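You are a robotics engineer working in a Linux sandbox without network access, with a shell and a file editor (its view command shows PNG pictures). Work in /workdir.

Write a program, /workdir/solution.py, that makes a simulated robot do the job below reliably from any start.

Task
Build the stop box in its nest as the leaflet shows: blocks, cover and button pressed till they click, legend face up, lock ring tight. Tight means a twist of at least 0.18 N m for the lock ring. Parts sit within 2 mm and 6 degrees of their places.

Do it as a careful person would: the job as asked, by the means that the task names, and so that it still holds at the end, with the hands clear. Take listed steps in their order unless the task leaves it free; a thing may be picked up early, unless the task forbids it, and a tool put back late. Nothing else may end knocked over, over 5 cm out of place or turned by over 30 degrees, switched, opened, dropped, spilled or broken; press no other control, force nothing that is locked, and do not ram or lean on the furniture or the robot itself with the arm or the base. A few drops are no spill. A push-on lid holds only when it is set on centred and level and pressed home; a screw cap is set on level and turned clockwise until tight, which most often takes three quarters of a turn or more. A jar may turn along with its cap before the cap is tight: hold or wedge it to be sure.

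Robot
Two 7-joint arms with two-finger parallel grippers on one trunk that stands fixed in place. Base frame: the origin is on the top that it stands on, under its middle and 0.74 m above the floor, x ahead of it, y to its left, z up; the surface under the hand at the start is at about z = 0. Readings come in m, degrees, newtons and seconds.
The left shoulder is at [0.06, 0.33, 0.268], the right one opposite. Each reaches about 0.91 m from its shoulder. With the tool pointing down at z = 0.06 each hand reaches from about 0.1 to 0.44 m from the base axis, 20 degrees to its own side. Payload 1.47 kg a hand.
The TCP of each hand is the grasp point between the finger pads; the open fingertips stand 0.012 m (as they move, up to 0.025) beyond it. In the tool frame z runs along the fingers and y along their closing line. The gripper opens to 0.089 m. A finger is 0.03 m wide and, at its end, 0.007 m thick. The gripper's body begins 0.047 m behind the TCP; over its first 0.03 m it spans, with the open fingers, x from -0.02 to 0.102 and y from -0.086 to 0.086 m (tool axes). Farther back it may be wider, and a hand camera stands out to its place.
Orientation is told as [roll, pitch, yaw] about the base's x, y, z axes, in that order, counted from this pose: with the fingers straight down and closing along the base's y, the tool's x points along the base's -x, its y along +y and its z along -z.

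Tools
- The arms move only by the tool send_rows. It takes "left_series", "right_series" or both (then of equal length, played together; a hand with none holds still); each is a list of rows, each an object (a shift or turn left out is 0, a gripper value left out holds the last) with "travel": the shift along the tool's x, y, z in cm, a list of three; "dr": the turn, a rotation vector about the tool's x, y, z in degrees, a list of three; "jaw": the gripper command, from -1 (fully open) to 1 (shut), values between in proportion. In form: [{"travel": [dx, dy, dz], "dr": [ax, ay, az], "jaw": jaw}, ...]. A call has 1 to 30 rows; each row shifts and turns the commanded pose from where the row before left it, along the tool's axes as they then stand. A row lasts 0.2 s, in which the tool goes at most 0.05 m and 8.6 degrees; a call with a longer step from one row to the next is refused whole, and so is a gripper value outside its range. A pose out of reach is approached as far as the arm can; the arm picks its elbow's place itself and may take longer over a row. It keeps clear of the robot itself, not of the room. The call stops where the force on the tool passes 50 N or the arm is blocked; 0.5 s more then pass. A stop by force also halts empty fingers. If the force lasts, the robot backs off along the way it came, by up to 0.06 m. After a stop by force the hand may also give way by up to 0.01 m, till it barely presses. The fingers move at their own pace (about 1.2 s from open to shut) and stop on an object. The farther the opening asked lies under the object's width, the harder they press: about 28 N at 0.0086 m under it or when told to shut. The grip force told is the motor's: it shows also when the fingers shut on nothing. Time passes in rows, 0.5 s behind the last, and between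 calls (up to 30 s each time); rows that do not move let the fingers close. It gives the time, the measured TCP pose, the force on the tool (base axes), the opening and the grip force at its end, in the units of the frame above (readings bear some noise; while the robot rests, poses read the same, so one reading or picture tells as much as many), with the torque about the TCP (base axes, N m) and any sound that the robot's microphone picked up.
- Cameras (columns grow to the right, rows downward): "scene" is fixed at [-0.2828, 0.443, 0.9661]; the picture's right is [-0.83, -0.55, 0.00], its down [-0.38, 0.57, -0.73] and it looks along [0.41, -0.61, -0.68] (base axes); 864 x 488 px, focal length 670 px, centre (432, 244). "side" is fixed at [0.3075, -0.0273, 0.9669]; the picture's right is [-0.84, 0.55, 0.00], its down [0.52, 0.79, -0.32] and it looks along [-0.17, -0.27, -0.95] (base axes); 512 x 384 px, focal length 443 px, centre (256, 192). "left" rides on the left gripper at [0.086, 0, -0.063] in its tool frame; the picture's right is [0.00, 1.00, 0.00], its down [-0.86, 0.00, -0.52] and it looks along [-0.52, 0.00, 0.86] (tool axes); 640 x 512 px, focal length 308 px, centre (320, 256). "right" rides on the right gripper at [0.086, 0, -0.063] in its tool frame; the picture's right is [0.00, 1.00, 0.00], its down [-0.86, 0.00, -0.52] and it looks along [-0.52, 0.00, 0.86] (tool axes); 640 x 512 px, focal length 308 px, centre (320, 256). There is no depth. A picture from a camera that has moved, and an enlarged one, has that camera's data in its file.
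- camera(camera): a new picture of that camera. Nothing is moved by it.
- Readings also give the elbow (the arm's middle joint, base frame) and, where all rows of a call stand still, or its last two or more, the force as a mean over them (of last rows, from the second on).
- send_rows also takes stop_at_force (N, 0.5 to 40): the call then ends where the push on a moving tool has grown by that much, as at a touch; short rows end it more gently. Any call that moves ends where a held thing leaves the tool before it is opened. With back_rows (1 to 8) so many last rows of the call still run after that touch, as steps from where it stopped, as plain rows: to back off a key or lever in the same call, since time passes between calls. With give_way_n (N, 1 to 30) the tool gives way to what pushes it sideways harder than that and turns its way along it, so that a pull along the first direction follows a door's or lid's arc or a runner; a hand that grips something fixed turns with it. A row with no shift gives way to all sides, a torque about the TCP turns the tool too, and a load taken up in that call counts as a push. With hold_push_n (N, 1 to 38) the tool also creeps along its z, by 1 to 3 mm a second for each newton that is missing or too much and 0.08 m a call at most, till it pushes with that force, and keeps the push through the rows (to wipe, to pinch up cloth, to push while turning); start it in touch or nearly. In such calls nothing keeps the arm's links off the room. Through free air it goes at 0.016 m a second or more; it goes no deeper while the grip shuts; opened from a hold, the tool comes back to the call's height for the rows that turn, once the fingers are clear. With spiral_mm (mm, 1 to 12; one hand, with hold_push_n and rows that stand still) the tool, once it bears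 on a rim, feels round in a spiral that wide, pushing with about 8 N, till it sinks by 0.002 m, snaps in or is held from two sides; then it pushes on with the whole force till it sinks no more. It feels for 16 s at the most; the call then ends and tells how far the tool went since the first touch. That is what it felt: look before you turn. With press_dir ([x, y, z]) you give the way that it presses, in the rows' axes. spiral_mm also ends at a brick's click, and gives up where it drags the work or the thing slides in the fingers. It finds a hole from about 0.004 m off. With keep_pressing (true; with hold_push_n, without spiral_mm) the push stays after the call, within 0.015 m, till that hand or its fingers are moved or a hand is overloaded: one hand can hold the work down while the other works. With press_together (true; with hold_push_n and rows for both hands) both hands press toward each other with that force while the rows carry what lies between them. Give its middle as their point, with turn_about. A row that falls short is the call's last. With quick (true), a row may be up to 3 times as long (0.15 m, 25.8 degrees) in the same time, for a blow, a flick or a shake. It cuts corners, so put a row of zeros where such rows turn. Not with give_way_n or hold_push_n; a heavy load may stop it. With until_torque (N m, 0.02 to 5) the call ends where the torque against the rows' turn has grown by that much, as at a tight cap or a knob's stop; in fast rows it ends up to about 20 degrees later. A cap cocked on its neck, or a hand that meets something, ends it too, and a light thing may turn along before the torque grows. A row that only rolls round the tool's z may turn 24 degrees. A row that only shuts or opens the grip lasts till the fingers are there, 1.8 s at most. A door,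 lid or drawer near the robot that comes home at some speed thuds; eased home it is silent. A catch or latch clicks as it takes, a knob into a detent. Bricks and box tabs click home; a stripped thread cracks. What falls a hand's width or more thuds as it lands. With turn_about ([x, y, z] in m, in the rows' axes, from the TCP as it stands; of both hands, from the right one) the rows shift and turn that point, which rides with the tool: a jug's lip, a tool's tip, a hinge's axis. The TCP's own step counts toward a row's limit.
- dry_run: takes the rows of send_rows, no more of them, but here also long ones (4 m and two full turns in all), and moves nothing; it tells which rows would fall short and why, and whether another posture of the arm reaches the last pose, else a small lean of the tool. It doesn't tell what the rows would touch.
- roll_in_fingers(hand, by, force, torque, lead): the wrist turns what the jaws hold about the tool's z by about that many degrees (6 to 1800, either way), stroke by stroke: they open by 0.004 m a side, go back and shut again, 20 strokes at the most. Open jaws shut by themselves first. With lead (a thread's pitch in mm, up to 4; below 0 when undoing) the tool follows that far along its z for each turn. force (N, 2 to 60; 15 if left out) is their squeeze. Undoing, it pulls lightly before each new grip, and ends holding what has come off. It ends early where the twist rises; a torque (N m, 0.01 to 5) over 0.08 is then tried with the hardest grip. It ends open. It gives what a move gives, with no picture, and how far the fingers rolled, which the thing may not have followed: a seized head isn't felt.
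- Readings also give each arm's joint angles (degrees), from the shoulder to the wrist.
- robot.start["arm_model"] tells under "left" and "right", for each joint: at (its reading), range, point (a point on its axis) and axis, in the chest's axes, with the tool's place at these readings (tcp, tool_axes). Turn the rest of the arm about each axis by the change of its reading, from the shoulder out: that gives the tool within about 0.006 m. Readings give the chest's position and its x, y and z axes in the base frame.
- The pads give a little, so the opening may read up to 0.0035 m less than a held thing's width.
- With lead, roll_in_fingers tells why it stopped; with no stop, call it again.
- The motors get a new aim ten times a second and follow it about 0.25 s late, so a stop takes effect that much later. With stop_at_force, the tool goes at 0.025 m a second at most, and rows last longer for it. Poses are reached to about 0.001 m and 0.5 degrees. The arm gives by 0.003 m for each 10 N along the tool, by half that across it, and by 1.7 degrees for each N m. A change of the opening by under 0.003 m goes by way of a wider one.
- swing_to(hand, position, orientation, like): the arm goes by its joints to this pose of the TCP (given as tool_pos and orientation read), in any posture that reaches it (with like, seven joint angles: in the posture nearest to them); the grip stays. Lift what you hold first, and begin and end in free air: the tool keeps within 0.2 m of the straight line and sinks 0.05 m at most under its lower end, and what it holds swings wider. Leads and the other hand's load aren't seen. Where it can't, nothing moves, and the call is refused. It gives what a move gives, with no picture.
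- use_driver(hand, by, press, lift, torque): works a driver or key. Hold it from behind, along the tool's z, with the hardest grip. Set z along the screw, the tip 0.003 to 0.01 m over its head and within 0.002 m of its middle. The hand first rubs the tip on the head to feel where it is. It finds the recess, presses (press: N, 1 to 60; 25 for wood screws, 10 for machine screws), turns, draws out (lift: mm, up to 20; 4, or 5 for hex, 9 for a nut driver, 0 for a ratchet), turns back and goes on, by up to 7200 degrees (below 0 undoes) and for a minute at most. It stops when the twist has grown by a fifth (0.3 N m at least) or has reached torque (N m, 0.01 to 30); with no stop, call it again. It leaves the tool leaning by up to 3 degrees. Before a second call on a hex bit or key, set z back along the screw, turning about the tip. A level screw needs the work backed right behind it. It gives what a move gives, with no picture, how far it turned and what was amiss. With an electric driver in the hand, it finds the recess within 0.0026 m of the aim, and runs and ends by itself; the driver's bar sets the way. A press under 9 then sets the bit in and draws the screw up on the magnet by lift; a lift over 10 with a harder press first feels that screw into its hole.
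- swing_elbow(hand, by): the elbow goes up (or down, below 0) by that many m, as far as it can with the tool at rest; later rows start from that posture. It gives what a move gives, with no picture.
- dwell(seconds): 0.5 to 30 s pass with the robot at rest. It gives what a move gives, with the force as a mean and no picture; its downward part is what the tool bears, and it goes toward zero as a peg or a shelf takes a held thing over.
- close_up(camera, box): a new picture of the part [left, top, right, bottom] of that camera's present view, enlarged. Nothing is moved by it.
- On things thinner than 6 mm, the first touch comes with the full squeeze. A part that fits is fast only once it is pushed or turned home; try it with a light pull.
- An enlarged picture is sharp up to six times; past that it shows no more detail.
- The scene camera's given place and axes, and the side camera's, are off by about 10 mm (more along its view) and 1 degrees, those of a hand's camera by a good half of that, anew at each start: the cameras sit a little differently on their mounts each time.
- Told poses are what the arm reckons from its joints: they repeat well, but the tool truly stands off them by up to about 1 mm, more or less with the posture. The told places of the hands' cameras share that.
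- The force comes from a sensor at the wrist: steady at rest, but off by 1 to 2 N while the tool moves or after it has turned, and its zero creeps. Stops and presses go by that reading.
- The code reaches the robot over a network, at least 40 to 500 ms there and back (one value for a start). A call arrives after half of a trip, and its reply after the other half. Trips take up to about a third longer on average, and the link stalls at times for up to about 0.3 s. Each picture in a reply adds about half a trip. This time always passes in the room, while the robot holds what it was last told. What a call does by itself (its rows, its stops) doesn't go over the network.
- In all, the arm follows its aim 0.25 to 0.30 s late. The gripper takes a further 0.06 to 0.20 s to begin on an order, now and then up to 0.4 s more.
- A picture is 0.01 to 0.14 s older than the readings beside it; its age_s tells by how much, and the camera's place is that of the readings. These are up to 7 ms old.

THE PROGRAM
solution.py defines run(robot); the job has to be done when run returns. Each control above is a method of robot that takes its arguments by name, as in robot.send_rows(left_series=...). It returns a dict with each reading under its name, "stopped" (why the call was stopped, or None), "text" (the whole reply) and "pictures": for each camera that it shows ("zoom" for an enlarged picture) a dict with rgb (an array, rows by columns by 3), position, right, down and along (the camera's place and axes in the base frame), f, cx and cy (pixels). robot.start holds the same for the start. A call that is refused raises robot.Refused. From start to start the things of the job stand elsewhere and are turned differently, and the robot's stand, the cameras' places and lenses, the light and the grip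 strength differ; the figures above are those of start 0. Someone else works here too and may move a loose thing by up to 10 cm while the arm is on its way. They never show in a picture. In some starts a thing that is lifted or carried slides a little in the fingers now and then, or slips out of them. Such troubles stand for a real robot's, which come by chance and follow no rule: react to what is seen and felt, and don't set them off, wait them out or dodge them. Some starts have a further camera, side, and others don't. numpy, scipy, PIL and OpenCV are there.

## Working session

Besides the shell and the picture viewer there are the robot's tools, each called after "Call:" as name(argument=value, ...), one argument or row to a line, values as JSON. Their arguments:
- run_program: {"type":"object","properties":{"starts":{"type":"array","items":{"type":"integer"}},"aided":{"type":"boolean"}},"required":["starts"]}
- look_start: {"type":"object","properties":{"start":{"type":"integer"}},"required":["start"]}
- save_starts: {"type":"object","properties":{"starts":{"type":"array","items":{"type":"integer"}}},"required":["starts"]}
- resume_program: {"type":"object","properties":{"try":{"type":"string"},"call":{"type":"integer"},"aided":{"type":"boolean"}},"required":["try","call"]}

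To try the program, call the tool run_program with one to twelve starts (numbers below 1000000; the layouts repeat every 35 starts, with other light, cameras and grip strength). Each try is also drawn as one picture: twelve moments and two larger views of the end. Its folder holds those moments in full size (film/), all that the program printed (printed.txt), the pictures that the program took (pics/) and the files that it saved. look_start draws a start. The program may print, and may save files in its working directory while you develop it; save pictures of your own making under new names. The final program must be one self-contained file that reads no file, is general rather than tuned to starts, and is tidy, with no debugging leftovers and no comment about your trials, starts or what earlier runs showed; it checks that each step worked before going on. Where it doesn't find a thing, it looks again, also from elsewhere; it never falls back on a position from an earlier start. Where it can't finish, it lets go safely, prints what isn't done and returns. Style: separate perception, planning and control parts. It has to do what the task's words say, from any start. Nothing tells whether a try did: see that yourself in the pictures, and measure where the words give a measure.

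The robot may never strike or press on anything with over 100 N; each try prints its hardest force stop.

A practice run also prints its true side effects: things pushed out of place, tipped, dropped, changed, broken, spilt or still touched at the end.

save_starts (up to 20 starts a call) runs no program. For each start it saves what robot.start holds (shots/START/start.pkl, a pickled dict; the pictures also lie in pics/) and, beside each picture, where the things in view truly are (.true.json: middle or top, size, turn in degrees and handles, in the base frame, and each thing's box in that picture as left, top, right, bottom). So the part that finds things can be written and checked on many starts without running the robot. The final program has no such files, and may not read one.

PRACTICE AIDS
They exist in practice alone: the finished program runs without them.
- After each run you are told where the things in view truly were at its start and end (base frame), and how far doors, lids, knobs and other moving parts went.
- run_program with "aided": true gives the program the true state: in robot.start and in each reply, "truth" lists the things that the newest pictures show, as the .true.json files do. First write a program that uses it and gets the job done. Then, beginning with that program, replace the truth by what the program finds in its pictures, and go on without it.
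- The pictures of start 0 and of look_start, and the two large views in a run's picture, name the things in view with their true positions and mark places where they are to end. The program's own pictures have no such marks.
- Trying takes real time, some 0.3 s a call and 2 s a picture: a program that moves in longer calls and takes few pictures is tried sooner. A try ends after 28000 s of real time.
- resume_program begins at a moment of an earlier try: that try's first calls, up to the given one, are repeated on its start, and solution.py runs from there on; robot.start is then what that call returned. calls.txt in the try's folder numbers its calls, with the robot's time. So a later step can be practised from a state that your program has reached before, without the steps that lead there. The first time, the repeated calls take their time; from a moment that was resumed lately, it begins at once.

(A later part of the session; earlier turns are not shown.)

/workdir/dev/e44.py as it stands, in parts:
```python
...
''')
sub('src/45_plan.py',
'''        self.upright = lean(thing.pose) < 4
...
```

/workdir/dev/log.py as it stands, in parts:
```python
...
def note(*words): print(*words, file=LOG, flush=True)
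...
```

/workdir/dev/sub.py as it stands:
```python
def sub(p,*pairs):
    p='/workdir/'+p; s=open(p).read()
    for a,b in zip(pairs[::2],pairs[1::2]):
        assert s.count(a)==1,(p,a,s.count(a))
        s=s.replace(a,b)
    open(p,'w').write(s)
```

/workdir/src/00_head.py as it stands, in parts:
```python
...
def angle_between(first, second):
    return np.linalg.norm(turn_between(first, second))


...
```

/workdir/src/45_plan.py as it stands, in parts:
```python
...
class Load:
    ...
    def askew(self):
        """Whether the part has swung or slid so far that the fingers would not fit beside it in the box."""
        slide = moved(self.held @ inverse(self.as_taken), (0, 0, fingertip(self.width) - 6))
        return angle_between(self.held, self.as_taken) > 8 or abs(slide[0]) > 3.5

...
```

```bash
cd /workdir/dev; cat > e45.py <<'EOF'
from sub import sub
sub('src/45_plan.py',
'''        return angle_between(self.held, self.as_taken) > 8''','''        note("ASKEW", self.kind.name, "%.1f" % angle_between(self.held, self.as_taken), slide)  #D
        return angle_between(self.held, self.as_taken) > 8''')
EOF
PYTHONPATH=.:$PYTHONPATH python3 e45.py && ./build.sh; cd ..; cat src/20_view.py src/30_find.py src/35_room.py src/40_chain.py
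```

```text
# ======================================================================================
# Perception: pictures, and fitting shapes to their edges
# ======================================================================================

BRIGHTNESS = np.full((1, 3), 0.577, np.float32)
HUE = np.array([(1, -1, 0), (0.5, 0.5, -1), (0.12, 0.12, 0.12)], np.float32)


TABLE, RED, GREEN, YELLOW, GREY, WHITE, SHADE, OTHER, HIDDEN, DARK = range(10)


def tints(picture):
    """How bright each pixel is, how pale (against green) and how warm, as logarithms."""
    red, green, blue = np.moveaxis(np.log(picture + 8), -1, 0)
    return green, red + blue - 2 * green, red - blue


def commonest(first, second):
    counts, firsts, seconds = np.histogram2d(first, second, 120, ((-0.8, 0.4), (-0.6, 0.6)))
    row, column = np.unravel_index(ndimage.gaussian_filter(counts, 2).argmax(), counts.shape)
    return firsts[row:row + 2].mean(), seconds[column:column + 2].mean()


class Camera:
    """What has been learnt of a hand's camera: how it sits on the hand, and how it shows colours."""

    def __init__(self):
        self.mount = CAMERA_MOUNT
        self.calibrated = False
        self.table_tint = self.contrast = None

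    def learn_colours(self, views):
        """Notes the tint of the green table, and how far that is from the tint of white things."""
        bright, pale, warm = tints(np.vstack([view.smooth[::2, ::2].reshape(-1, 3) for view in views]))
        brightest = bright + pale / 2 > np.percentile(bright + pale / 2, 93)
        white = commonest(pale[brightest], warm[brightest])
        greenish = (pale < white[0] - 0.09) & (np.abs(warm - white[1]) < 0.15)
        self.table_tint = commonest(pale[greenish], warm[greenish])
        self.contrast = np.clip(white[0] - self.table_tint[0], 0.12, 0.3)

    def colour_classes(self, picture, shadow_width):
        """Names each pixel's colour, relative to the table around it: that undoes wide shadows."""
        bright, pale, warm = tints(picture)
        pale, warm = (pale - self.table_tint[0]) / self.contrast, (warm - self.table_tint[1]) / self.contrast
        likely = (np.abs(pale + 0.45) < 0.95) & (np.abs(warm) < 0.55)
        bright = bright - (np.median(bright[likely]) if likely.any() else bright.mean())
        weight = ndimage.uniform_filter(likely + 0.005, shadow_width)
        bright, pale, warm = (layer - ndimage.uniform_filter(layer * likely, shadow_width) / weight
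                              for layer in (bright, pale, warm))
        grey = (np.abs(pale - 1.4) < 0.85) & (np.abs(warm - 0.3) < 1)
        table = (np.abs(pale) < 0.9) & (np.abs(warm) < 0.7)
        tests = {RED: (pale > 1.6) & (warm > 1.6), GREEN: (pale < -0.8) & (np.abs(warm) < -0.6 * pale),
                 YELLOW: (pale < 1.2) & (warm > np.clip(1.15 - 2 * bright, 0.8, 2.2)),
                 WHITE: grey & (bright > 0.2), DARK: grey & (bright < -0.15) & (warm < 0.33), GREY: grey,
                 SHADE: table & (bright < -0.27), TABLE: table}
        return np.select(list(tests.values()), list(tests), OTHER).astype(np.uint8)


class View:
    """A picture from a hand's camera, with the pose of the tool and the gap of the fingers."""

    def __init__(self, picture, tool, gap, camera):
        self.rgb = np.asarray(picture["rgb"])
        self.smooth = cv2.GaussianBlur(self.rgb.astype(np.float32), (0, 0), 1.0)
        self.size = np.array(self.rgb.shape[1::-1])
        self.focal = picture["f"]
        self.centre = np.array([picture["cx"], picture["cy"]]) - 0.5
        self.tool, self.gap, self.camera = tool, gap, camera
        self.fingers = fingers(gap)

    @property
    def pose(self):
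        return self.tool @ self.camera.mount

    def pixels(self, in_camera):
        return self.centre + self.focal * in_camera[..., :2] / np.maximum(in_camera[..., 2:], 1.0)

    def project(self, points):
        return self.pixels(moved(inverse(self.pose), points))

    def on_level(self, pixels, height):
        """Where the lines of sight through pixels meet a level plane."""
        flat = (np.asarray(pixels, float) - self.centre) / self.focal
        rays = np.concatenate([flat, np.ones_like(flat[..., :1])], -1) @ self.pose[:3, :3].T
        return self.pose[:3, 3] + rays * (height - self.pose[2, 3]) / np.minimum(rays[..., 2:], -1e-6)

    def scale(self, point):
        """Pixels to a millimetre at a point."""
        return self.focal / max(moved(inverse(self.pose), point)[2], 1.0)

    def inside(self, pixels, margin=3):
        return ((pixels >= margin) & (pixels < self.size - margin)).all(-1)

    @cached_property
    def colours(self):
        colours = self.camera.colour_classes(self.smooth, int(60 * self.focal / self.pose[2, 3]))
        colours[grown(self.silhouette(self.fingers, self.tool), 12)] = HIDDEN
        return colours

    def silhouette(self, solid, pose, corner=(0, 0), size=None, zoom=1.0):
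        """The pixels that a solid covers, in the whole picture or in a window of it."""
        place = inverse(self.pose) @ pose

        def filled(*pieces):
            mask = np.zeros((self.size if size is None else size)[::-1], np.uint8)
            for piece in pieces:
                pixels = np.round((self.pixels(moved(place, piece)) * zoom - corner) * 16).astype(np.int32)
                cv2.fillConvexPoly(mask, cv2.convexHull(pixels), 1, cv2.LINE_8, 4)
            return mask > 0

        mask = filled(*solid.pieces)
        return mask & ~(filled(solid.bore[0]) & filled(solid.bore[1])) if solid.bore else mask

    def edges(self, solid, pose, screens=()):
        """The edges of a solid that this view shows. Screens are (solid, pose) pairs that hide what is well behind."""
        eye = self.pose[:3, 3]
        points, along, outward, outline = solid.edges(moved(inverse(pose), eye))
        world = moved(pose, points)
        pixels = self.project(world)
        seen = self.inside(pixels)
        for screen, place, give in [(self.fingers, self.tool, 0), *((*screen, 0.02) for screen in screens)]:
            back = inverse(place)
            seen &= ~screen.crossed(moved(back, world + give * (eye - world)), moved(back, eye))[0]
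        step = self.project(moved(pose, points + 0.1 * along)) - pixels
        normals = step[:, ::-1] * (1, -1) / (np.linalg.norm(step, axis=1, keepdims=True) + 1e-9)
        away = self.project(moved(pose, points + 0.1 * outward)) - pixels
        normals *= np.where((normals * away).sum(1) < 0, -1, 1)[:, None]
        return Edges(points[seen], pixels[seen], normals[seen], outline[seen], seen.mean() if len(seen) else 0)


@dataclass
class Edges:
    points: np.ndarray
    pixels: np.ndarray
    normals: np.ndarray
    outline: np.ndarray
    share_seen: float


def grown(mask, pixels):
    return cv2.distanceTransform((~mask).view(np.uint8), cv2.DIST_L2, 3) <= pixels


def closed(mask, pixels):
    return ~grown(~grown(mask, pixels), pixels)


def sample(image, pixels):
    flat = pixels.reshape(len(pixels), -1, 2).astype(np.float32)
    values = cv2.remap(image, flat[..., 0], flat[..., 1], cv2.INTER_LINEAR, borderMode=cv2.BORDER_REPLICATE)
    return values.reshape(pixels.shape[:-1] + image.shape[2:])


def edge_strengths(view, edges, offsets, channels):
    """The change of colour across each edge, at these offsets along its normal."""
    steps = np.r_[offsets[0] - 1, offsets[0] - 0.5, offsets, offsets[-1] + 0.5, offsets[-1] + 1]
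    across = edges.normals[:, None, None] * steps[:, None, None]
    beside = edges.normals[:, None, None, ::-1] * (1, -1) * np.array([-2.0, 0, 2])[:, None]
    profile = sample(view.smooth, edges.pixels[:, None, None] + across + beside).mean(2) @ channels.T
    return np.linalg.norm(profile[:, 4:] - profile[:, :-4], axis=2)


def find_edges(view, edges, reach, channels):
    """The offset of the clearest edge within reach pixels of each expected one, and whether there is one."""
    offsets = np.arange(-np.ceil(reach) - 1, np.ceil(reach) + 1.1, 0.5)
    strength = edge_strengths(view, edges, offsets, channels)
    peak = (strength[:, 1:-1] >= strength[:, :-2]) & (strength[:, 1:-1] >= strength[:, 2:])
    best = (peak * strength[:, 1:-1] * np.exp(-(offsets[1:-1] / (reach + 1)) ** 2)).argmax(1)
    rows = np.arange(len(best))
    before, top, after = (strength[rows, best + i] for i in range(3))
    fraction = np.clip(0.5 * (before - after) / (before - 2 * top + after - 1e-9), -0.5, 0.5)
    return offsets[best + 1] + 0.5 * fraction, peak[rows, best] & (top > 4)


@dataclass
class Sight:
    """A solid in a view; place gives its pose in the camera's frame from the unknowns of a fit."""
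    view: View
    solid: Solid
    place: object
    channels: np.ndarray
    screens: tuple = ()
    slack: float = 0.12


def fit_edges(sights, spread, reaches, start=None):
    """Finds the unknowns that lay the solids' edges on those of the pictures.

    spread is how far each unknown is expected from zero, reaches how far (mm) edges are sought in each
    round. Returns the unknowns and, for each sight, the share of its edges that were met.
    """
    spread = np.asarray(spread, float)
    unknowns = np.zeros(len(spread)) if start is None else np.array(start, float)

    def measure(sight, reach):
        pose = sight.view.pose @ sight.place(unknowns)
        edges = sight.view.edges(sight.solid, pose, sight.screens)
        if len(edges.points) < 8:
            return None
        scale = sight.view.scale(moved(pose, sight.solid.middle))
        offsets, found = find_edges(sight.view, edges, reach * scale, sight.channels)
        return sight, edges, offsets, found, scale

    for reach in reaches:
        slopes, misses = [np.zeros((0, len(spread)))], [np.zeros(0)]
        for sight, edges, offsets, found, scale in filter(None, (measure(sight, reach) for sight in sights)):
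            tolerance = max(reach * scale / 3, sight.slack * scale, 0.5)
            nudged = [sight.view.pixels(moved(sight.place(unknowns + nudge), edges.points)) - edges.pixels
                      for nudge in 0.01 * np.eye(len(spread))]
            slopes.append((nudged * edges.normals).sum(2).T[found] / 0.01 / tolerance)
            misses.append(offsets[found] / tolerance)
        slopes, misses, step = np.vstack(slopes), np.concatenate(misses), np.zeros(len(spread))
        for _ in range(15):
            weighted = slopes.T * 0.25 / (1 + (misses - slopes @ step) ** 2)
            step = np.linalg.solve(weighted @ slopes + np.diag(spread ** -2.0),
                                   weighted @ misses - unknowns / spread ** 2)
        unknowns = unknowns + step
    shares = []
    for sight in sights:
        target = measure(sight, 0.6)
        shares.append(np.mean(target[3] & (np.abs(target[2]) < 0.35 * target[4] + 0.5)) if target else 0.0)
    return unknowns, shares


# ======================================================================================
# Perception: finding things by their colour and outline
# ======================================================================================

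LEAST_MATCH = 0.52


def overlap(view, kind, pose):
    """How well a thing's silhouette agrees with the patch of its colour, from 0 to 1; None if hidden."""
    middle = moved(pose, kind.solid.middle)
    scale, pixel = view.scale(middle), view.project(middle)
    if not view.inside(pixel):
        return None
    half = int(1.5 * scale * kind.solid.radius) + 5
    corner = pixel.astype(int) - half
    colours = cv2.warpAffine(view.colours, np.c_[np.eye(2), -corner], (2 * half, 2 * half),
                             flags=cv2.INTER_NEAREST, borderValue=HIDDEN)
    shape = view.silhouette(kind.solid, pose, corner, colours.shape)
    seen, own = shape & (colours != HIDDEN), np.any([colours == colour for colour in kind.colours], axis=0)
    if seen.sum() < 0.7 * shape.sum():
        return None
    return (own & seen).sum() / (seen | own & grown(shape, 2 + 0.25 * half)).sum()


def match(views, kind, pose):
    """The mean overlap in the views that show the place. Of several views two must; one may disagree."""
    overlaps = sorted(share for share in (overlap(view, kind, pose) for view in views) if share is not None)
    overlaps = overlaps[len(overlaps) > 2:]
    return sum(overlaps) / max(len(overlaps), min(len(views), 2))


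def patches(view, kind):
    """The middles of the patches of a kind's colour that have a fitting size and lie on the table."""
    count, patch, boxes, middles = cv2.connectedComponentsWithStats(np.isin(view.colours, kind.colours).view(np.uint8))
    for index in np.flatnonzero(boxes[1:, 4] > 25) + 1:
        across = 2 * kind.solid.radius * view.scale(view.on_level(middles[index], 10))
        if 0.3 < boxes[index, 2:4].max() / across < 1.5:
            left, top, width, height = boxes[index, :4]
            window = np.s_[max(top - 8, 0):top + height + 8, max(left - 8, 0):left + width + 8]
            own = patch[window] == index
            if np.mean(np.isin(view.colours[window][grown(own, 7) & ~grown(own, 3)], (TABLE, SHADE))) > 0.3:
                yield middles[index]


def settle(views, kind, pose):
    """Turns and shifts a thing on the table to where it matches the views best."""
    def altered(x, y, angle):
        middle = moved(pose, kind.solid.middle)
        return shift(*middle + (x, y, 0)) @ turn(z=angle) @ shift(*-middle) @ pose

    period = kind.period_at(pose)
    best, pose = max(((match(views, kind, altered(0, 0, angle)), altered(0, 0, angle))
                      for angle in np.arange(0, period or 1, 15)), key=SCORE)
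    for step in (4, 2, 1):
        steps = step * np.diag([1, 1, 3])[:3 if period else 2]
        for _ in range(6):
            score, nearby = max(((match(views, kind, altered(*move)), altered(*move)) for move in (*steps, *-steps)),
                                key=SCORE)
            if score <= best:
                break
            best, pose = score, nearby
    return best, pose


def candidates(views, kind):
    """Each place where a thing of this kind may lie, with its match."""
    for support in kind.supports:
        tried, rest = [], shift(z=support)
        middle = moved(rest, kind.solid.middle)
        for view in views:
            for pixel in patches(view, kind):
                place = view.on_level(pixel, middle[2])
                pose = shift(*place - middle) @ rest
                if all(np.linalg.norm(place - other) > 12 for other in tried) and match(views, kind, pose) > 0.15:
                    tried.append(place)
                    score, pose = settle(views, kind, pose)
                    if score > LEAST_MATCH:
                        yield score, Thing(kind, pose)


def find_things(views, wanted, known=()):
    """The best matches for a list of kinds, each at a place of its own, away from the known things."""
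    def together(first, second):
        return apart(first.middle, second.middle) < 22

    places = []
    for score, thing in sorted((pair for kind in dict.fromkeys(wanted) for pair in candidates(views, kind)),
                               key=SCORE, reverse=True):
        if not any(together(thing, other) for other in known):
            place = next((place for place in places if any(together(thing, other) for _, other in place.values())), {})
            if not place:
                places.append(place)
            thing.score = score  #D
            place.setdefault(thing.kind, (score, thing))
    scores = np.array([[place.get(kind, [0])[0] for place in places] for kind in wanted])
    return [places[column][wanted[row]][1] for row, column in zip(*linear_sum_assignment(-scores ** 2))
            if scores[row, column]]


class Room:
    """What stands on the table besides the job's things: the space that no picture has shown to be empty."""
    CELL, LEVEL, TALLEST, WALL = 8, 12, 300, 600

    def __init__(self, views, things):
        self.cells = np.moveaxis(np.mgrid[-160:800:self.CELL, -880:600:self.CELL], 0, -1).astype(float)
        self.heights = np.full(self.cells.shape[:2], self.TALLEST)
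        for view in views:
            self.carve(view, self.clear_pixels(view, things))
        if views:
            beyond = (self.cells[..., 0] > 520) | (self.cells[..., 1] < -650)  # where no hand has been
            self.heights[beyond & (self.heights == self.TALLEST)] = self.WALL
        lowest = ndimage.minimum_filter(self.heights, 3)
        layers = [np.insert(self.cells[(lowest <= level) & (level <= self.heights)], 2, level, axis=1)
                  for level in range(self.LEVEL, self.WALL + 1, self.LEVEL)]
        self.cloud = np.vstack([TRUNK.cloud, *layers])

    def height_at(self, point):
        cell = np.round((point[:2] - self.cells[0, 0]) / self.CELL).astype(int)
        return self.heights[tuple(np.clip(cell, 0, np.subtract(self.heights.shape, 1)))]

    def forget(self, thing):
        """Clears the bump that a part left in the map while it was not known."""
        if self.height_at(thing.middle) > 0:
            reach = thing.kind.solid.radius + 15
            self.cloud = self.cloud[np.linalg.norm((self.cloud - thing.middle) * (1, 1, 0.4), axis=1) > reach]

    @staticmethod
    def clear_pixels(view, things):
        """Where a view shows the table with its white tape, or a known thing with its shadow."""
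        scale = view.focal / view.pose[2, 3]
        clear = ~closed(view.colours != TABLE, 4)
        for thing in things:
            clear |= grown(view.silhouette(thing.kind.solid, thing.pose), 8 * scale)
        clear |= closed(clear, 18 * scale) & np.isin(view.colours, (WHITE, GREY, DARK))
        return closed(clear, 6 * scale) & (view.colours != HIDDEN)

    def carve(self, view, clear):
        for level in range(0, self.TALLEST, self.LEVEL):
            pixels = view.project(np.insert(self.cells, 2, level, axis=2)).round().astype(int)
            empty = view.inside(pixels) & (self.heights > level)
            empty[empty] = clear[pixels[empty][:, 1], pixels[empty][:, 0]]
            self.heights[empty] = level



# ======================================================================================
# Planning: postures, grasps and routes
# ======================================================================================

ROUTE_HEIGHTS = (150, 200, 260, 330, 400)


class Chain:
    """The seven joints of an arm."""

    def __init__(self, model, chest):
        self.rest = np.array(model["at"])
        self.limits = np.array(model["range"]) + (3, -3)
        self.points = moved(chest, np.multiply(model["point"], 1000))
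        self.axes = np.array(model["axis"]) @ chest[:3, :3].T
        self.axes /= np.linalg.norm(self.axes, axis=1, keepdims=True)
        tool = shift(*np.multiply(model["tcp"], 1000))
        tool[:3, :3] = Rotation.from_matrix(np.transpose(model["tool_axes"])).as_matrix()
        self.tool = chest @ tool
        self.foot = self.points[0, :2]

    def forward(self, joints):
        """The tool's pose, and a point on each joint's axis with its direction."""
        frame, points, axes = np.eye(4), [], []
        for point, axis, angle in zip(self.points, self.axes, joints - self.rest):
            points.append(moved(frame, point))
            axes.append(frame[:3, :3] @ axis)
            step = turn(*axis * angle)
            step[:3, 3] = point - step[:3, :3] @ point
            frame = frame @ step
        return frame @ self.tool, np.array(points), np.array(axes)

    def bearing(self, pose):
        x, y = pose[:2, 3] - self.foot
        return np.degrees(np.arctan2(y, x))

    def posture(self, goal):
        """The joint angles for a pose, or None. The elbow is on top, and leans a little when tightly folded."""
        sense, bearing = np.sign(self.axes[0, 2]), self.bearing(goal)
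        if abs(bearing) > 125:
            return None
        joints = np.array([sense * bearing, 0, 0, 130, 0, 50, sense * wrap(bearing - heading(goal))])
        for _ in range(25):
            tool, points, axes = self.forward(joints)
            miss = np.r_[(goal[:3, 3] - tool[:3, 3]) / 4, tool[:3, :3] @ turn_between(tool, goal)]
            slopes = np.vstack([np.radians(np.cross(axes, tool[:3, 3] - points)).T / 4, axes.T])
            elbow = np.clip(165 - joints[3], -12, 0) - joints[2]
            step = np.linalg.lstsq(np.vstack([slopes, 0.01 * np.eye(7)[2]]), np.r_[miss, 0.01 * elbow], rcond=None)[0]
            before, joints = joints, np.clip(joints + step / max(1, np.abs(step).max() / 30), *self.limits.T)
            if np.abs(joints - before).max() < 0.05:
                break
        return joints if np.linalg.norm(miss) < 0.3 else None

    def reaches(self, goal):
        """Whether the arm can come down to a pose from above, with its links clear of the trunk.

        Near its foot it gains a little more by leaning its elbow.
        """
        outward = turn(z=self.bearing(goal))[:3, 0]
        if self.posture(goal) is None and self.posture(shift(*20 * outward) @ goal) is None:
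            return False
        above = self.posture(at_height(goal, ROUTE_HEIGHTS[0]))
        if above is None:
            return False
        joints = self.forward(above)[1]
        return np.linalg.norm(np.linspace(joints[:-1, :2], joints[1:, :2], 12), axis=2).min() > 88
```

Call:
run_program(
  starts=[81,66,105,107,109,111,116,119,122,128,132,136],
  aided=true,
)

```text
start 81: the program ran to its end; ended at 634 s after 490 calls; force stops 0; side effects: none; picture: runs/039_start81/film.png
truly, at the start (base frame, m): cable gland middle [0.278, -0.118, 0.01], turned -114.0 degrees; legend plate middle [0.358, -0.06, 0.018], turned -90.0 degrees; stop box cover middle [0.359, -0.233, 0.031], turned -4.0 degrees; lock ring middle [0.435, -0.208, 0.005], turned 72.0 degrees; mushroom button middle [0.442, -0.31, 0.014], turned 18.0 degrees; red contact block middle [0.236, -0.253, 0.022], turned 140.0 degrees; green contact block middle [0.193, -0.485, 0.022], turned -104.0 degrees; red contact block middle [0.164, -0.34, 0.022], turned 5.0 degrees; worn brake disc middle [0.283, 0.09, 0.008], turned -80.0 degrees; joint cover middle [0.323, 0.225, 0.083], turned -90.0 degrees; leaflet middle [0.61, -0.322, 0.133], turned -92.0 degrees; safety goggles middle [0.518, -0.88, 0.257], turned -80.0 degrees; stop box base middle [0.333, -0.365, 0.021], turned -90.0 degrees; leaflet middle [0.622, 0.295, 0.133], turned -90.0 degrees
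truly, at the end (base frame, m): cable gland middle [0.333, -0.41, 0.025], turned -91.0 degrees; legend plate middle [0.333, -0.365, 0.064], turned -91.0 degrees; stop box cover middle [0.333, -0.365, 0.06], turned 0.0 degrees; lock ring middle [0.333, -0.365, 0.07], turned -85.0 degrees; mushroom button middle [0.333, -0.365, 0.093], turned -147.0 degrees; red contact block middle [0.333, -0.381, 0.032], turned 89.0 degrees; green contact block middle [0.333, -0.365, 0.032], turned -91.0 degrees; red contact block middle [0.333, -0.349, 0.032], turned 89.0 degrees; stop box base middle [0.333, -0.365, 0.021], turned -91.0 degrees; leaflet middle [0.61, -0.322, 0.133], turned -92.0 degrees; joint cover middle [0.323, 0.225, 0.083], turned -90.0 degrees

start 66: the program ran to its end; ended at 646 s after 515 calls; force stops 0; side effects: none; picture: runs/039_start66/film.png
truly, at the start (base frame, m): cable gland middle [0.175, -0.001, 0.01], turned 119.0 degrees; legend plate middle [0.258, 0.14, 0.018], turned -90.0 degrees; stop box cover middle [0.096, -0.211, 0.031], turned -41.0 degrees; lock ring middle [0.198, -0.063, 0.005], turned 64.0 degrees; mushroom button middle [0.187, -0.354, 0.014], turned 144.0 degrees; red contact block middle [0.248, 0.213, 0.022], turned 0.0 degrees; green contact block middle [0.054, 0.136, 0.022], turned 77.0 degrees; red contact block middle [0.275, -0.089, 0.022], turned -30.0 degrees; leaflet middle [0.489, -0.091, 0.133], turned -98.0 degrees; safety goggles middle [0.418, -0.68, 0.257], turned -80.0 degrees; top tool cabinet drawer middle [0.316, -0.83, 0.123], slid to 0.0 (shut 0.0, open 0.375); stop box base middle [0.233, -0.165, 0.021], turned -90.0 degrees; second tool cabinet drawer middle [0.316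, -0.83, 0.015], slid to 0.0 (shut 0.0, open 0.375)
truly, at the end (base frame, m): cable gland middle [0.233, -0.21, 0.025], turned -91.0 degrees; legend plate middle [0.233, -0.165, 0.064], turned -91.0 degrees; stop box cover middle [0.233, -0.165, 0.06], turned -91.0 degrees; lock ring middle [0.233, -0.165, 0.07], turned 25.0 degrees; mushroom button middle [0.233, -0.165, 0.093], turned 124.0 degrees; red contact block middle [0.233, -0.149, 0.032], turned -91.0 degrees; green contact block middle [0.233, -0.165, 0.032], turned 90.0 degrees; red contact block middle [0.233, -0.181, 0.032], turned 89.0 degrees; stop box base middle [0.233, -0.165, 0.021], turned -91.0 degrees; leaflet middle [0.489, -0.091, 0.133], turned -98.0 degrees; joint cover middle [0.223, 0.425, 0.083], turned -90.0 degrees; leaflet middle [0.522, 0.495, 0.133], turned -90.0 degrees
truly, parts that move: top tool cabinet drawer slides from 0 (shut) to 375 (open) mm: 0 at the start, 0 to 0 on the way, 0 at the end; second tool cabinet drawer slides from 0 (shut) to 375 (open) mm: 0 at the start, 0 to 0 on the way, 0 at the end; third tool cabinet drawer slides from 0 (shut) to 375 (open) mm: 0 at the start, 0 to 0 on the way, 0 at the end
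Trying again: the fingers did not get hold of the button.

start 105: the program ran to its end; ended at 584 s after 466 calls; force stops 0; side effects: none; picture: runs/039_start105/film.png
truly, at the start (base frame, m): cable gland middle [0.176, -0.045, 0.01], turned -157.0 degrees; legend plate middle [0.308, -0.06, 0.018], turned -90.0 degrees; stop box cover middle [0.198, -0.572, 0.031], turned 65.0 degrees; lock ring middle [0.346, -0.152, 0.005], turned 32.0 degrees; mushroom button middle [0.166, -0.233, 0.014], turned 140.0 degrees; red contact block middle [0.219, -0.1, 0.022], turned 74.0 degrees; green contact block middle [0.384, -0.247, 0.022], turned 71.0 degrees; red contact block middle [0.422, -0.38, 0.022], turned -62.0 degrees; leaflet middle [0.571, -0.2, 0.133], turned -89.0 degrees; stop box base middle [0.283, -0.365, 0.021], turned -90.0 degrees; joint cover middle [0.273, 0.225, 0.083], turned -90.0 degrees; worn brake disc middle [0.233, 0.09, 0.008], turned -80.0 degrees; leaflet middle [0.572, 0.295, 0.133], turned -90.0 degrees
truly, at the end (base frame, m): cable gland middle [0.283, -0.41, 0.025], turned -91.0 degrees; legend plate middle [0.283, -0.365, 0.064], turned -91.0 degrees; stop box cover middle [0.283, -0.365, 0.06], turned -1.0 degrees; lock ring middle [0.283, -0.365, 0.07], turned -21.0 degrees; mushroom button middle [0.283, -0.365, 0.093], turned 80.0 degrees; red contact block middle [0.283, -0.381, 0.032], turned -91.0 degrees; green contact block middle [0.283, -0.365, 0.032], turned -91.0 degrees; red contact block middle [0.283, -0.349, 0.032], turned -91.0 degrees; stop box base middle [0.283, -0.365, 0.021], turned -91.0 degrees; leaflet middle [0.571, -0.2, 0.133], turned -89.0 degrees; joint cover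 middle [0.273, 0.225, 0.083], turned -90.0 degrees
Trying again: the green block slipped out of the fingers.
Trying again: the gland does not sit in the fingers as it should.

start 107: the program ran to its end; ended at 1595 s after 1039 calls; force stops 14, the hardest at 74 N; side effects: goggles was pushed out of place; picture: runs/039_start107/film.png
truly, at the start (base frame, m): cable gland middle [0.334, -0.232, 0.01], turned 176.0 degrees; legend plate middle [0.358, -0.06, 0.018], turned -90.0 degrees; stop box cover middle [0.197, -0.491, 0.031], turned 127.0 degrees; lock ring middle [0.301, -0.574, 0.005], turned -81.0 degrees; mushroom button middle [0.489, -0.424, 0.014], turned -3.0 degrees; red contact block middle [0.473, -0.076, 0.022], turned 5.0 degrees; green contact block middle [0.322, -0.166, 0.022], turned 168.0 degrees; red contact block middle [0.461, -0.244, 0.022], turned -67.0 degrees; leaflet middle [0.629, -0.338, 0.133], turned -88.0 degrees; safety goggles middle [0.518, -0.88, 0.257], turned -80.0 degrees; worn brake disc middle [0.283, 0.09, 0.008], turned -80.0 degrees; stop box base middle [0.333, -0.365, 0.021], turned -90.0 degrees; joint cover middle [0.323, 0.225, 0.083], turned -90.0 degrees
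truly, at the end (base frame, m): cable gland middle [0.333, -0.41, 0.025], turned -90.0 degrees; legend plate middle [0.333, -0.365, 0.064], turned -90.0 degrees; stop box cover middle [0.333, -0.365, 0.06], turned -180.0 degrees; lock ring middle [0.333, -0.365, 0.07], turned -72.0 degrees; mushroom button middle [0.333, -0.365, 0.093], turned 178.0 degrees; red contact block middle [0.333, -0.381, 0.032], turned -90.0 degrees; green contact block middle [0.333, -0.365, 0.032], turned 90.0 degrees; red contact block middle [0.333, -0.349, 0.032], turned 90.0 degrees; stop box base middle [0.333, -0.365, 0.021], turned -90.0 degrees; leaflet middle [0.633, -0.339, 0.133], turned -88.0 degrees; joint cover middle [0.323, 0.225, 0.083], turned -90.0 degrees
truly, parts that move: top tool cabinet drawer slides from 0 (shut) to 375 (open) mm: 0 at the start, 0 to 0 on the way, -0 at the end; second tool cabinet drawer slides from 0 (shut) to 375 (open) mm: 0 at the start, 0 to 0 on the way, 0 at the end; third tool cabinet drawer slides from 0 (shut) to 375 (open) mm: 0 at the start, 0 to 0 on the way, 0 at the end
Trying again: the green block slipped out of the fingers.
Trying again: the green block slipped out of the fingers.
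Trying again: the fingers did not get hold of the ring.

start 109: the program ran to its end; ended at 688 s after 469 calls; force stops 0; side effects: none; picture: runs/039_start109/film.png
truly, at the start (base frame, m): cable gland middle [0.466, -0.318, 0.01], turned -82.0 degrees; legend plate middle [0.358, -0.06, 0.018], turned -90.0 degrees; stop box cover middle [0.37, -0.502, 0.031], turned 132.0 degrees; lock ring middle [0.33, -0.254, 0.005], turned 11.0 degrees; mushroom button middle [0.267, -0.263, 0.014], turned -57.0 degrees; red contact block middle [0.212, -0.321, 0.022], turned -15.0 degrees; green contact block middle [0.418, -0.182, 0.022], turned -152.0 degrees; red contact block middle [0.224, -0.199, 0.022], turned 113.0 degrees; joint cover middle [0.323, 0.225, 0.083], turned -90.0 degrees; worn brake disc middle [0.283, 0.09, 0.008], turned -80.0 degrees; leaflet middle [0.619, -0.276, 0.133], turned -94.0 degrees; stop box base middle [0.333, -0.365, 0.021], turned -90.0 degrees; leaflet middle [0.622, 0.295, 0.133], turned -90.0 degrees; safety goggles middle [0.518, -0.88, 0.257], turned -80.0 degrees
truly, at the end (base frame, m): cable gland middle [0.332, -0.41, 0.025], turned -91.0 degrees; legend plate middle [0.333, -0.365, 0.064], turned -90.0 degrees; stop box cover middle [0.333, -0.365, 0.06], turned 179.0 degrees; lock ring middle [0.333, -0.365, 0.07], turned 4.0 degrees; mushroom button middle [0.333, -0.365, 0.093], turned -132.0 degrees; red contact block middle [0.333, -0.381, 0.032], turned -90.0 degrees; green contact block middle [0.333, -0.365, 0.032], turned -91.0 degrees; red contact block middle [0.333, -0.349, 0.032], turned -90.0 degrees; stop box base middle [0.333, -0.365, 0.021], turned -91.0 degrees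; leaflet middle [0.619, -0.276, 0.133], turned -94.0 degrees; joint cover middle [0.323, 0.225, 0.083], turned -90.0 degrees

start 111: the program ran to its end; ended at 585 s after 445 calls; force stops 0; side effects: none; picture: runs/039_start111/film.png
truly, at the start (base frame, m): cable gland middle [0.3, -0.476, 0.01], turned -141.0 degrees; legend plate middle [0.358, -0.06, 0.018], turned -90.0 degrees; stop box cover middle [0.416, -0.531, 0.031], turned 177.0 degrees; lock ring middle [0.443, -0.367, 0.005], turned 49.0 degrees; mushroom button middle [0.203, -0.612, 0.014], turned 114.0 degrees; red contact block middle [0.413, -0.2, 0.022], turned 102.0 degrees; green contact block middle [0.187, -0.25, 0.022], turned 130.0 degrees; red contact block middle [0.255, -0.28, 0.022], turned -97.0 degrees; worn brake disc middle [0.283, 0.09, 0.008], turned -80.0 degrees; safety goggles middle [0.518, -0.88, 0.257], turned -80.0 degrees; joint cover middle [0.323, 0.225, 0.083], turned -90.0 degrees; leaflet middle [0.625, -0.328, 0.133], turned -91.0 degrees; stop box base middle [0.333, -0.365, 0.021], turned -90.0 degrees; top tool cabinet drawer middle [0.416, -1.03, 0.123], slid to 0.0 (shut 0.0, open 0.375)
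truly, at the end (base frame, m): cable gland middle [0.333, -0.41, 0.025], turned -91.0 degrees; legend plate middle [0.333, -0.365, 0.064], turned -91.0 degrees; stop box cover middle [0.333, -0.365, 0.06], turned 90.0 degrees; lock ring middle [0.333, -0.365, 0.07], turned 175.0 degrees; mushroom button middle [0.333, -0.365, 0.093], turned 68.0 degrees; red contact block middle [0.333, -0.349, 0.032], turned -91.0 degrees; green contact block middle [0.333, -0.365, 0.032], turned 89.0 degrees; red contact block middle [0.333, -0.381, 0.032], turned 89.0 degrees; stop box base middle [0.333, -0.365, 0.021], turned -91.0 degrees; leaflet middle [0.625, -0.328, 0.133], turned -91.0 degrees; joint cover middle [0.323, 0.225, 0.083], turned -90.0 degrees
truly, parts that move: top tool cabinet drawer slides from 0 (shut) to 375 (open) mm: 0 at the start, 0 to 0 on the way, 0 at the end

start 116: the program ran to its end; ended at 750 s after 525 calls; force stops 0; side effects: none; picture: runs/039_start116/film.png
truly, at the start (base frame, m): cable gland middle [0.278, -0.118, 0.01], turned -114.0 degrees; legend plate middle [0.358, -0.06, 0.018], turned -90.0 degrees; stop box cover middle [0.359, -0.233, 0.031], turned -4.0 degrees; lock ring middle [0.435, -0.208, 0.005], turned 72.0 degrees; mushroom button middle [0.442, -0.31, 0.014], turned 18.0 degrees; red contact block middle [0.236, -0.253, 0.022], turned 140.0 degrees; green contact block middle [0.193, -0.485, 0.022], turned -104.0 degrees; red contact block middle [0.164, -0.34, 0.022], turned 5.0 degrees; stop box base middle [0.333, -0.365, 0.021], turned -90.0 degrees; leaflet middle [0.61, -0.322, 0.133], turned -92.0 degrees; worn brake disc middle [0.283, 0.09, 0.008], turned -80.0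 degrees; joint cover middle [0.323, 0.225, 0.083], turned -90.0 degrees; leaflet middle [0.622, 0.295, 0.133], turned -90.0 degrees
truly, at the end (base frame, m): cable gland middle [0.332, -0.41, 0.025], turned -90.0 degrees; legend plate middle [0.333, -0.365, 0.064], turned -91.0 degrees; stop box cover middle [0.333, -0.365, 0.06], turned 0.0 degrees; lock ring middle [0.333, -0.365, 0.07], turned -28.0 degrees; mushroom button middle [0.333, -0.365, 0.093], turned -147.0 degrees; red contact block middle [0.333, -0.349, 0.032], turned 90.0 degrees; green contact block middle [0.333, -0.365, 0.032], turned -90.0 degrees; red contact block middle [0.333, -0.381, 0.032], turned 89.0 degrees; stop box base middle [0.333, -0.365, 0.021], turned -90.0 degrees; leaflet middle [0.61, -0.322, 0.133], turned -92.0 degrees; joint cover middle [0.323, 0.225, 0.083], turned -90.0 degrees

start 119: the program ran to its end; ended at 605 s after 454 calls; force stops 0; side effects: none; picture: runs/039_start119/film.png
truly, at the start (base frame, m): cable gland middle [0.288, 0.205, 0.01], turned 169.0 degrees; legend plate middle [0.258, 0.14, 0.018], turned -90.0 degrees; stop box cover middle [0.188, -0.303, 0.031], turned -10.0 degrees; lock ring middle [0.331, -0.261, 0.005], turned -158.0 degrees; mushroom button middle [0.125, -0.051, 0.014], turned 151.0 degrees; red contact block middle [0.103, 0.107, 0.022], turned 16.0 degrees; green contact block middle [0.083, -0.172, 0.022], turned 64.0 degrees; red contact block middle [0.203, -0.017, 0.022], turned 132.0 degrees; safety goggles middle [0.418, -0.68, 0.257], turned -80.0 degrees; leaflet middle [0.509, -0.184, 0.133], turned -88.0 degrees; stop box base middle [0.233, -0.165, 0.021], turned -90.0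 degrees
truly, at the end (base frame, m): cable gland middle [0.233, -0.21, 0.025], turned -91.0 degrees; legend plate middle [0.233, -0.165, 0.064], turned -91.0 degrees; stop box cover middle [0.233, -0.165, 0.06], turned -1.0 degrees; lock ring middle [0.233, -0.165, 0.07], turned 164.0 degrees; mushroom button middle [0.233, -0.165, 0.093], turned -134.0 degrees; red contact block middle [0.233, -0.149, 0.032], turned -90.0 degrees; green contact block middle [0.233, -0.165, 0.032], turned -91.0 degrees; red contact block middle [0.233, -0.181, 0.032], turned -91.0 degrees; stop box base middle [0.233, -0.165, 0.021], turned -91.0 degrees; joint cover middle [0.223, 0.425, 0.083], turned -90.0 degrees; leaflet middle [0.509, -0.184, 0.133], turned -88.0 degrees; leaflet middle [0.522, 0.495, 0.133], turned -90.0 degrees

start 122: the program ran to its end; ended at 871 s after 689 calls; force stops 1, the hardest at 56 N; side effects: goggles was pushed out of place; picture: runs/039_start122/film.png
truly, at the start (base frame, m): cable gland middle [0.279, -0.037, 0.01], turned 146.0 degrees; legend plate middle [0.358, -0.06, 0.018], turned -90.0 degrees; stop box cover middle [0.182, -0.293, 0.031], turned -154.0 degrees; lock ring middle [0.339, -0.481, 0.005], turned 67.0 degrees; mushroom button middle [0.251, -0.478, 0.014], turned -111.0 degrees; red contact block middle [0.225, -0.389, 0.022], turned 16.0 degrees; green contact block middle [0.369, -0.243, 0.022], turned -170.0 degrees; red contact block middle [0.45, 0.024, 0.022], turned 156.0 degrees; leaflet middle [0.594, -0.324, 0.133], turned -99.0 degrees; worn brake disc middle [0.283, 0.09, 0.008], turned -80.0 degrees; joint cover middle [0.323, 0.225, 0.083], turned -90.0 degrees;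 stop box base middle [0.333, -0.365, 0.021], turned -90.0 degrees
truly, at the end (base frame, m): cable gland middle [0.332, -0.41, 0.025], turned -91.0 degrees; legend plate middle [0.333, -0.365, 0.064], turned -91.0 degrees; stop box cover middle [0.333, -0.365, 0.06], turned 179.0 degrees; lock ring middle [0.333, -0.365, 0.07], turned 102.0 degrees; mushroom button middle [0.574, -0.67, 0.017], turned 29.0 degrees; red contact block middle [0.333, -0.381, 0.032], turned -90.0 degrees; green contact block middle [0.333, -0.365, 0.032], turned 89.0 degrees; red contact block middle [0.333, -0.349, 0.032], turned 89.0 degrees; top tool cabinet drawer middle [0.416, -1.03, 0.123], slid to 0.0 (shut 0.0, open 0.375); second tool cabinet drawer middle [0.416, -1.03, 0.015], slid to 0.0 (shut 0.0, open 0.375); joint cover middle [0.323, 0.225, 0.083], turned -90.0 degrees
truly, parts that move: top tool cabinet drawer slides from 0 (shut) to 375 (open) mm: 0 at the start, 0 to 0 on the way, 0 at the end; second tool cabinet drawer slides from 0 (shut) to 375 (open) mm: 0 at the start, 0 to 0 on the way, 0 at the end; third tool cabinet drawer slides from 0 (shut) to 375 (open) mm: 0 at the start, 0 to 0 on the way, 0 at the end
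Trying again: the green block slipped out of the fingers.
Trying again: the fingers did not get hold of the gland.
Trying again: the button slipped out of the fingers.
Trying again: the fingers did not get hold of the button.
Stopped: the button was not found. Not done: button.

start 128: the program ran to its end; ended at 525 s after 442 calls; force stops 0; side effects: none; picture: runs/039_start128/film.png
truly, at the start (base frame, m): cable gland middle [0.452, -0.072, 0.01], turned -66.0 degrees; legend plate middle [0.358, -0.06, 0.018], turned -90.0 degrees; stop box cover middle [0.2, -0.164, 0.031], turned 109.0 degrees; lock ring middle [0.239, -0.477, 0.005], turned 179.0 degrees; mushroom button middle [0.365, -0.246, 0.014], turned 75.0 degrees; red contact block middle [0.381, -0.468, 0.022], turned -107.0 degrees; green contact block middle [0.294, -0.23, 0.022], turned 162.0 degrees; red contact block middle [0.108, -0.019, 0.022], turned -9.0 degrees; leaflet middle [0.538, -0.37, 0.133], turned -94.0 degrees; stop box base middle [0.333, -0.365, 0.021], turned -90.0 degrees; worn brake disc middle [0.283, 0.09, 0.008], turned -80.0 degrees; joint cover middle [0.323, 0.225, 0.083], turned -90.0 degrees; safety goggles middle [0.518, -0.88, 0.257], turned -80.0 degrees
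truly, at the end (base frame, m): cable gland middle [0.333, -0.41, 0.025], turned -90.0 degrees; legend plate middle [0.333, -0.365, 0.064], turned -91.0 degrees; stop box cover middle [0.333, -0.365, 0.06], turned 90.0 degrees; lock ring middle [0.333, -0.365, 0.07], turned -144.0 degrees; mushroom button middle [0.333, -0.365, 0.093], turned 12.0 degrees; red contact block middle [0.333, -0.381, 0.032], turned -90.0 degrees; green contact block middle [0.333, -0.365, 0.032], turned 90.0 degrees; red contact block middle [0.333, -0.349, 0.032], turned -90.0 degrees; stop box base middle [0.333, -0.365, 0.021], turned -90.0 degrees; leaflet middle [0.538, -0.37, 0.133], turned -94.0 degrees; joint cover middle [0.323, 0.225, 0.083], turned -90.0 degrees

start 132: the program ran to its end; ended at 608 s after 432 calls; force stops 0; side effects: none; picture: runs/039_start132/film.png
truly, at the start (base frame, m): cable gland middle [0.352, -0.132, 0.01], turned 5.0 degrees; legend plate middle [0.258, 0.14, 0.018], turned -90.0 degrees; stop box cover middle [0.084, -0.166, 0.031], turned -146.0 degrees; lock ring middle [0.342, -0.207, 0.005], turned -93.0 degrees; mushroom button middle [0.28, -0.065, 0.014], turned -7.0 degrees; red contact block middle [0.342, -0.063, 0.022], turned 30.0 degrees; green contact block middle [0.103, 0.005, 0.022], turned 18.0 degrees; red contact block middle [-0.019, 0.169, 0.022], turned -12.0 degrees; safety goggles middle [0.418, -0.68, 0.257], turned -80.0 degrees; leaflet middle [0.523, -0.019, 0.133], turned -93.0 degrees; top tool cabinet drawer middle [0.316, -0.83, 0.123], slid to 0.0 (shut 0.0, open 0.375); stop box base middle [0.233, -0.165, 0.021], turned -90.0 degrees; second tool cabinet drawer middle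 [0.316, -0.83, 0.015], slid to 0.0 (shut 0.0, open 0.375)
truly, at the end (base frame, m): cable gland middle [0.233, -0.21, 0.025], turned -91.0 degrees; legend plate middle [0.233, -0.165, 0.064], turned -91.0 degrees; stop box cover middle [0.233, -0.165, 0.06], turned 179.0 degrees; lock ring middle [0.233, -0.165, 0.07], turned -26.0 degrees; mushroom button middle [0.233, -0.165, 0.093], turned -22.0 degrees; red contact block middle [0.233, -0.181, 0.032], turned 89.0 degrees; green contact block middle [0.233, -0.165, 0.032], turned -91.0 degrees; red contact block middle [0.233, -0.149, 0.032], turned 89.0 degrees; stop box base middle [0.233, -0.165, 0.021], turned -91.0 degrees; joint cover middle [0.223, 0.425, 0.083], turned -90.0 degrees; leaflet middle [0.523, -0.019, 0.133], turned -93.0 degrees; leaflet middle [0.522, 0.495, 0.133], turned -90.0 degrees
truly, parts that move: top tool cabinet drawer slides from 0 (shut) to 375 (open) mm: 0 at the start, 0 to 0 on the way, 0 at the end; second tool cabinet drawer slides from 0 (shut) to 375 (open) mm: 0 at the start, 0 to 0 on the way, 0 at the end

start 136: the program ran to its end; ended at 700 s after 519 calls; force stops 0; side effects: none; picture: runs/039_start136/film.png
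truly, at the start (base frame, m): cable gland middle [0.175, -0.001, 0.01], turned 119.0 degrees; legend plate middle [0.258, 0.14, 0.018], turned -90.0 degrees; stop box cover middle [0.096, -0.211, 0.031], turned -41.0 degrees; lock ring middle [0.198, -0.063, 0.005], turned 64.0 degrees; mushroom button middle [0.187, -0.354, 0.014], turned 144.0 degrees; red contact block middle [0.248, 0.213, 0.022], turned 0.0 degrees; green contact block middle [0.054, 0.136, 0.022], turned 77.0 degrees; red contact block middle [0.275, -0.089, 0.022], turned -30.0 degrees; leaflet middle [0.489, -0.091, 0.133], turned -98.0 degrees; safety goggles middle [0.418, -0.68, 0.257], turned -80.0 degrees; stop box base middle [0.233, -0.165, 0.021], turned -90.0 degrees
truly, at the end (base frame, m): cable gland middle [0.233, -0.21, 0.025], turned -91.0 degrees; legend plate middle [0.233, -0.165, 0.064], turned -91.0 degrees; stop box cover middle [0.233, -0.165, 0.06], turned -91.0 degrees; lock ring middle [0.233, -0.165, 0.07], turned 25.0 degrees; mushroom button middle [0.233, -0.165, 0.093], turned -157.0 degrees; red contact block middle [0.233, -0.149, 0.032], turned -91.0 degrees; green contact block middle [0.233, -0.165, 0.032], turned 89.0 degrees; red contact block middle [0.233, -0.181, 0.032], turned 89.0 degrees; stop box base middle [0.233, -0.165, 0.021], turned -91.0 degrees; leaflet middle [0.489, -0.091, 0.133], turned -98.0 degrees; joint cover middle [0.223, 0.425, 0.083], turned -90.0 degrees; leaflet middle [0.522, 0.495, 0.133], turned -90.0 degrees
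truly, parts that move: top tool cabinet drawer slides from 0 (shut) to 375 (open) mm: 0 at the start, 0 to 0 on the way, 0 at the end
Trying again: the cover is no longer where it was.
```

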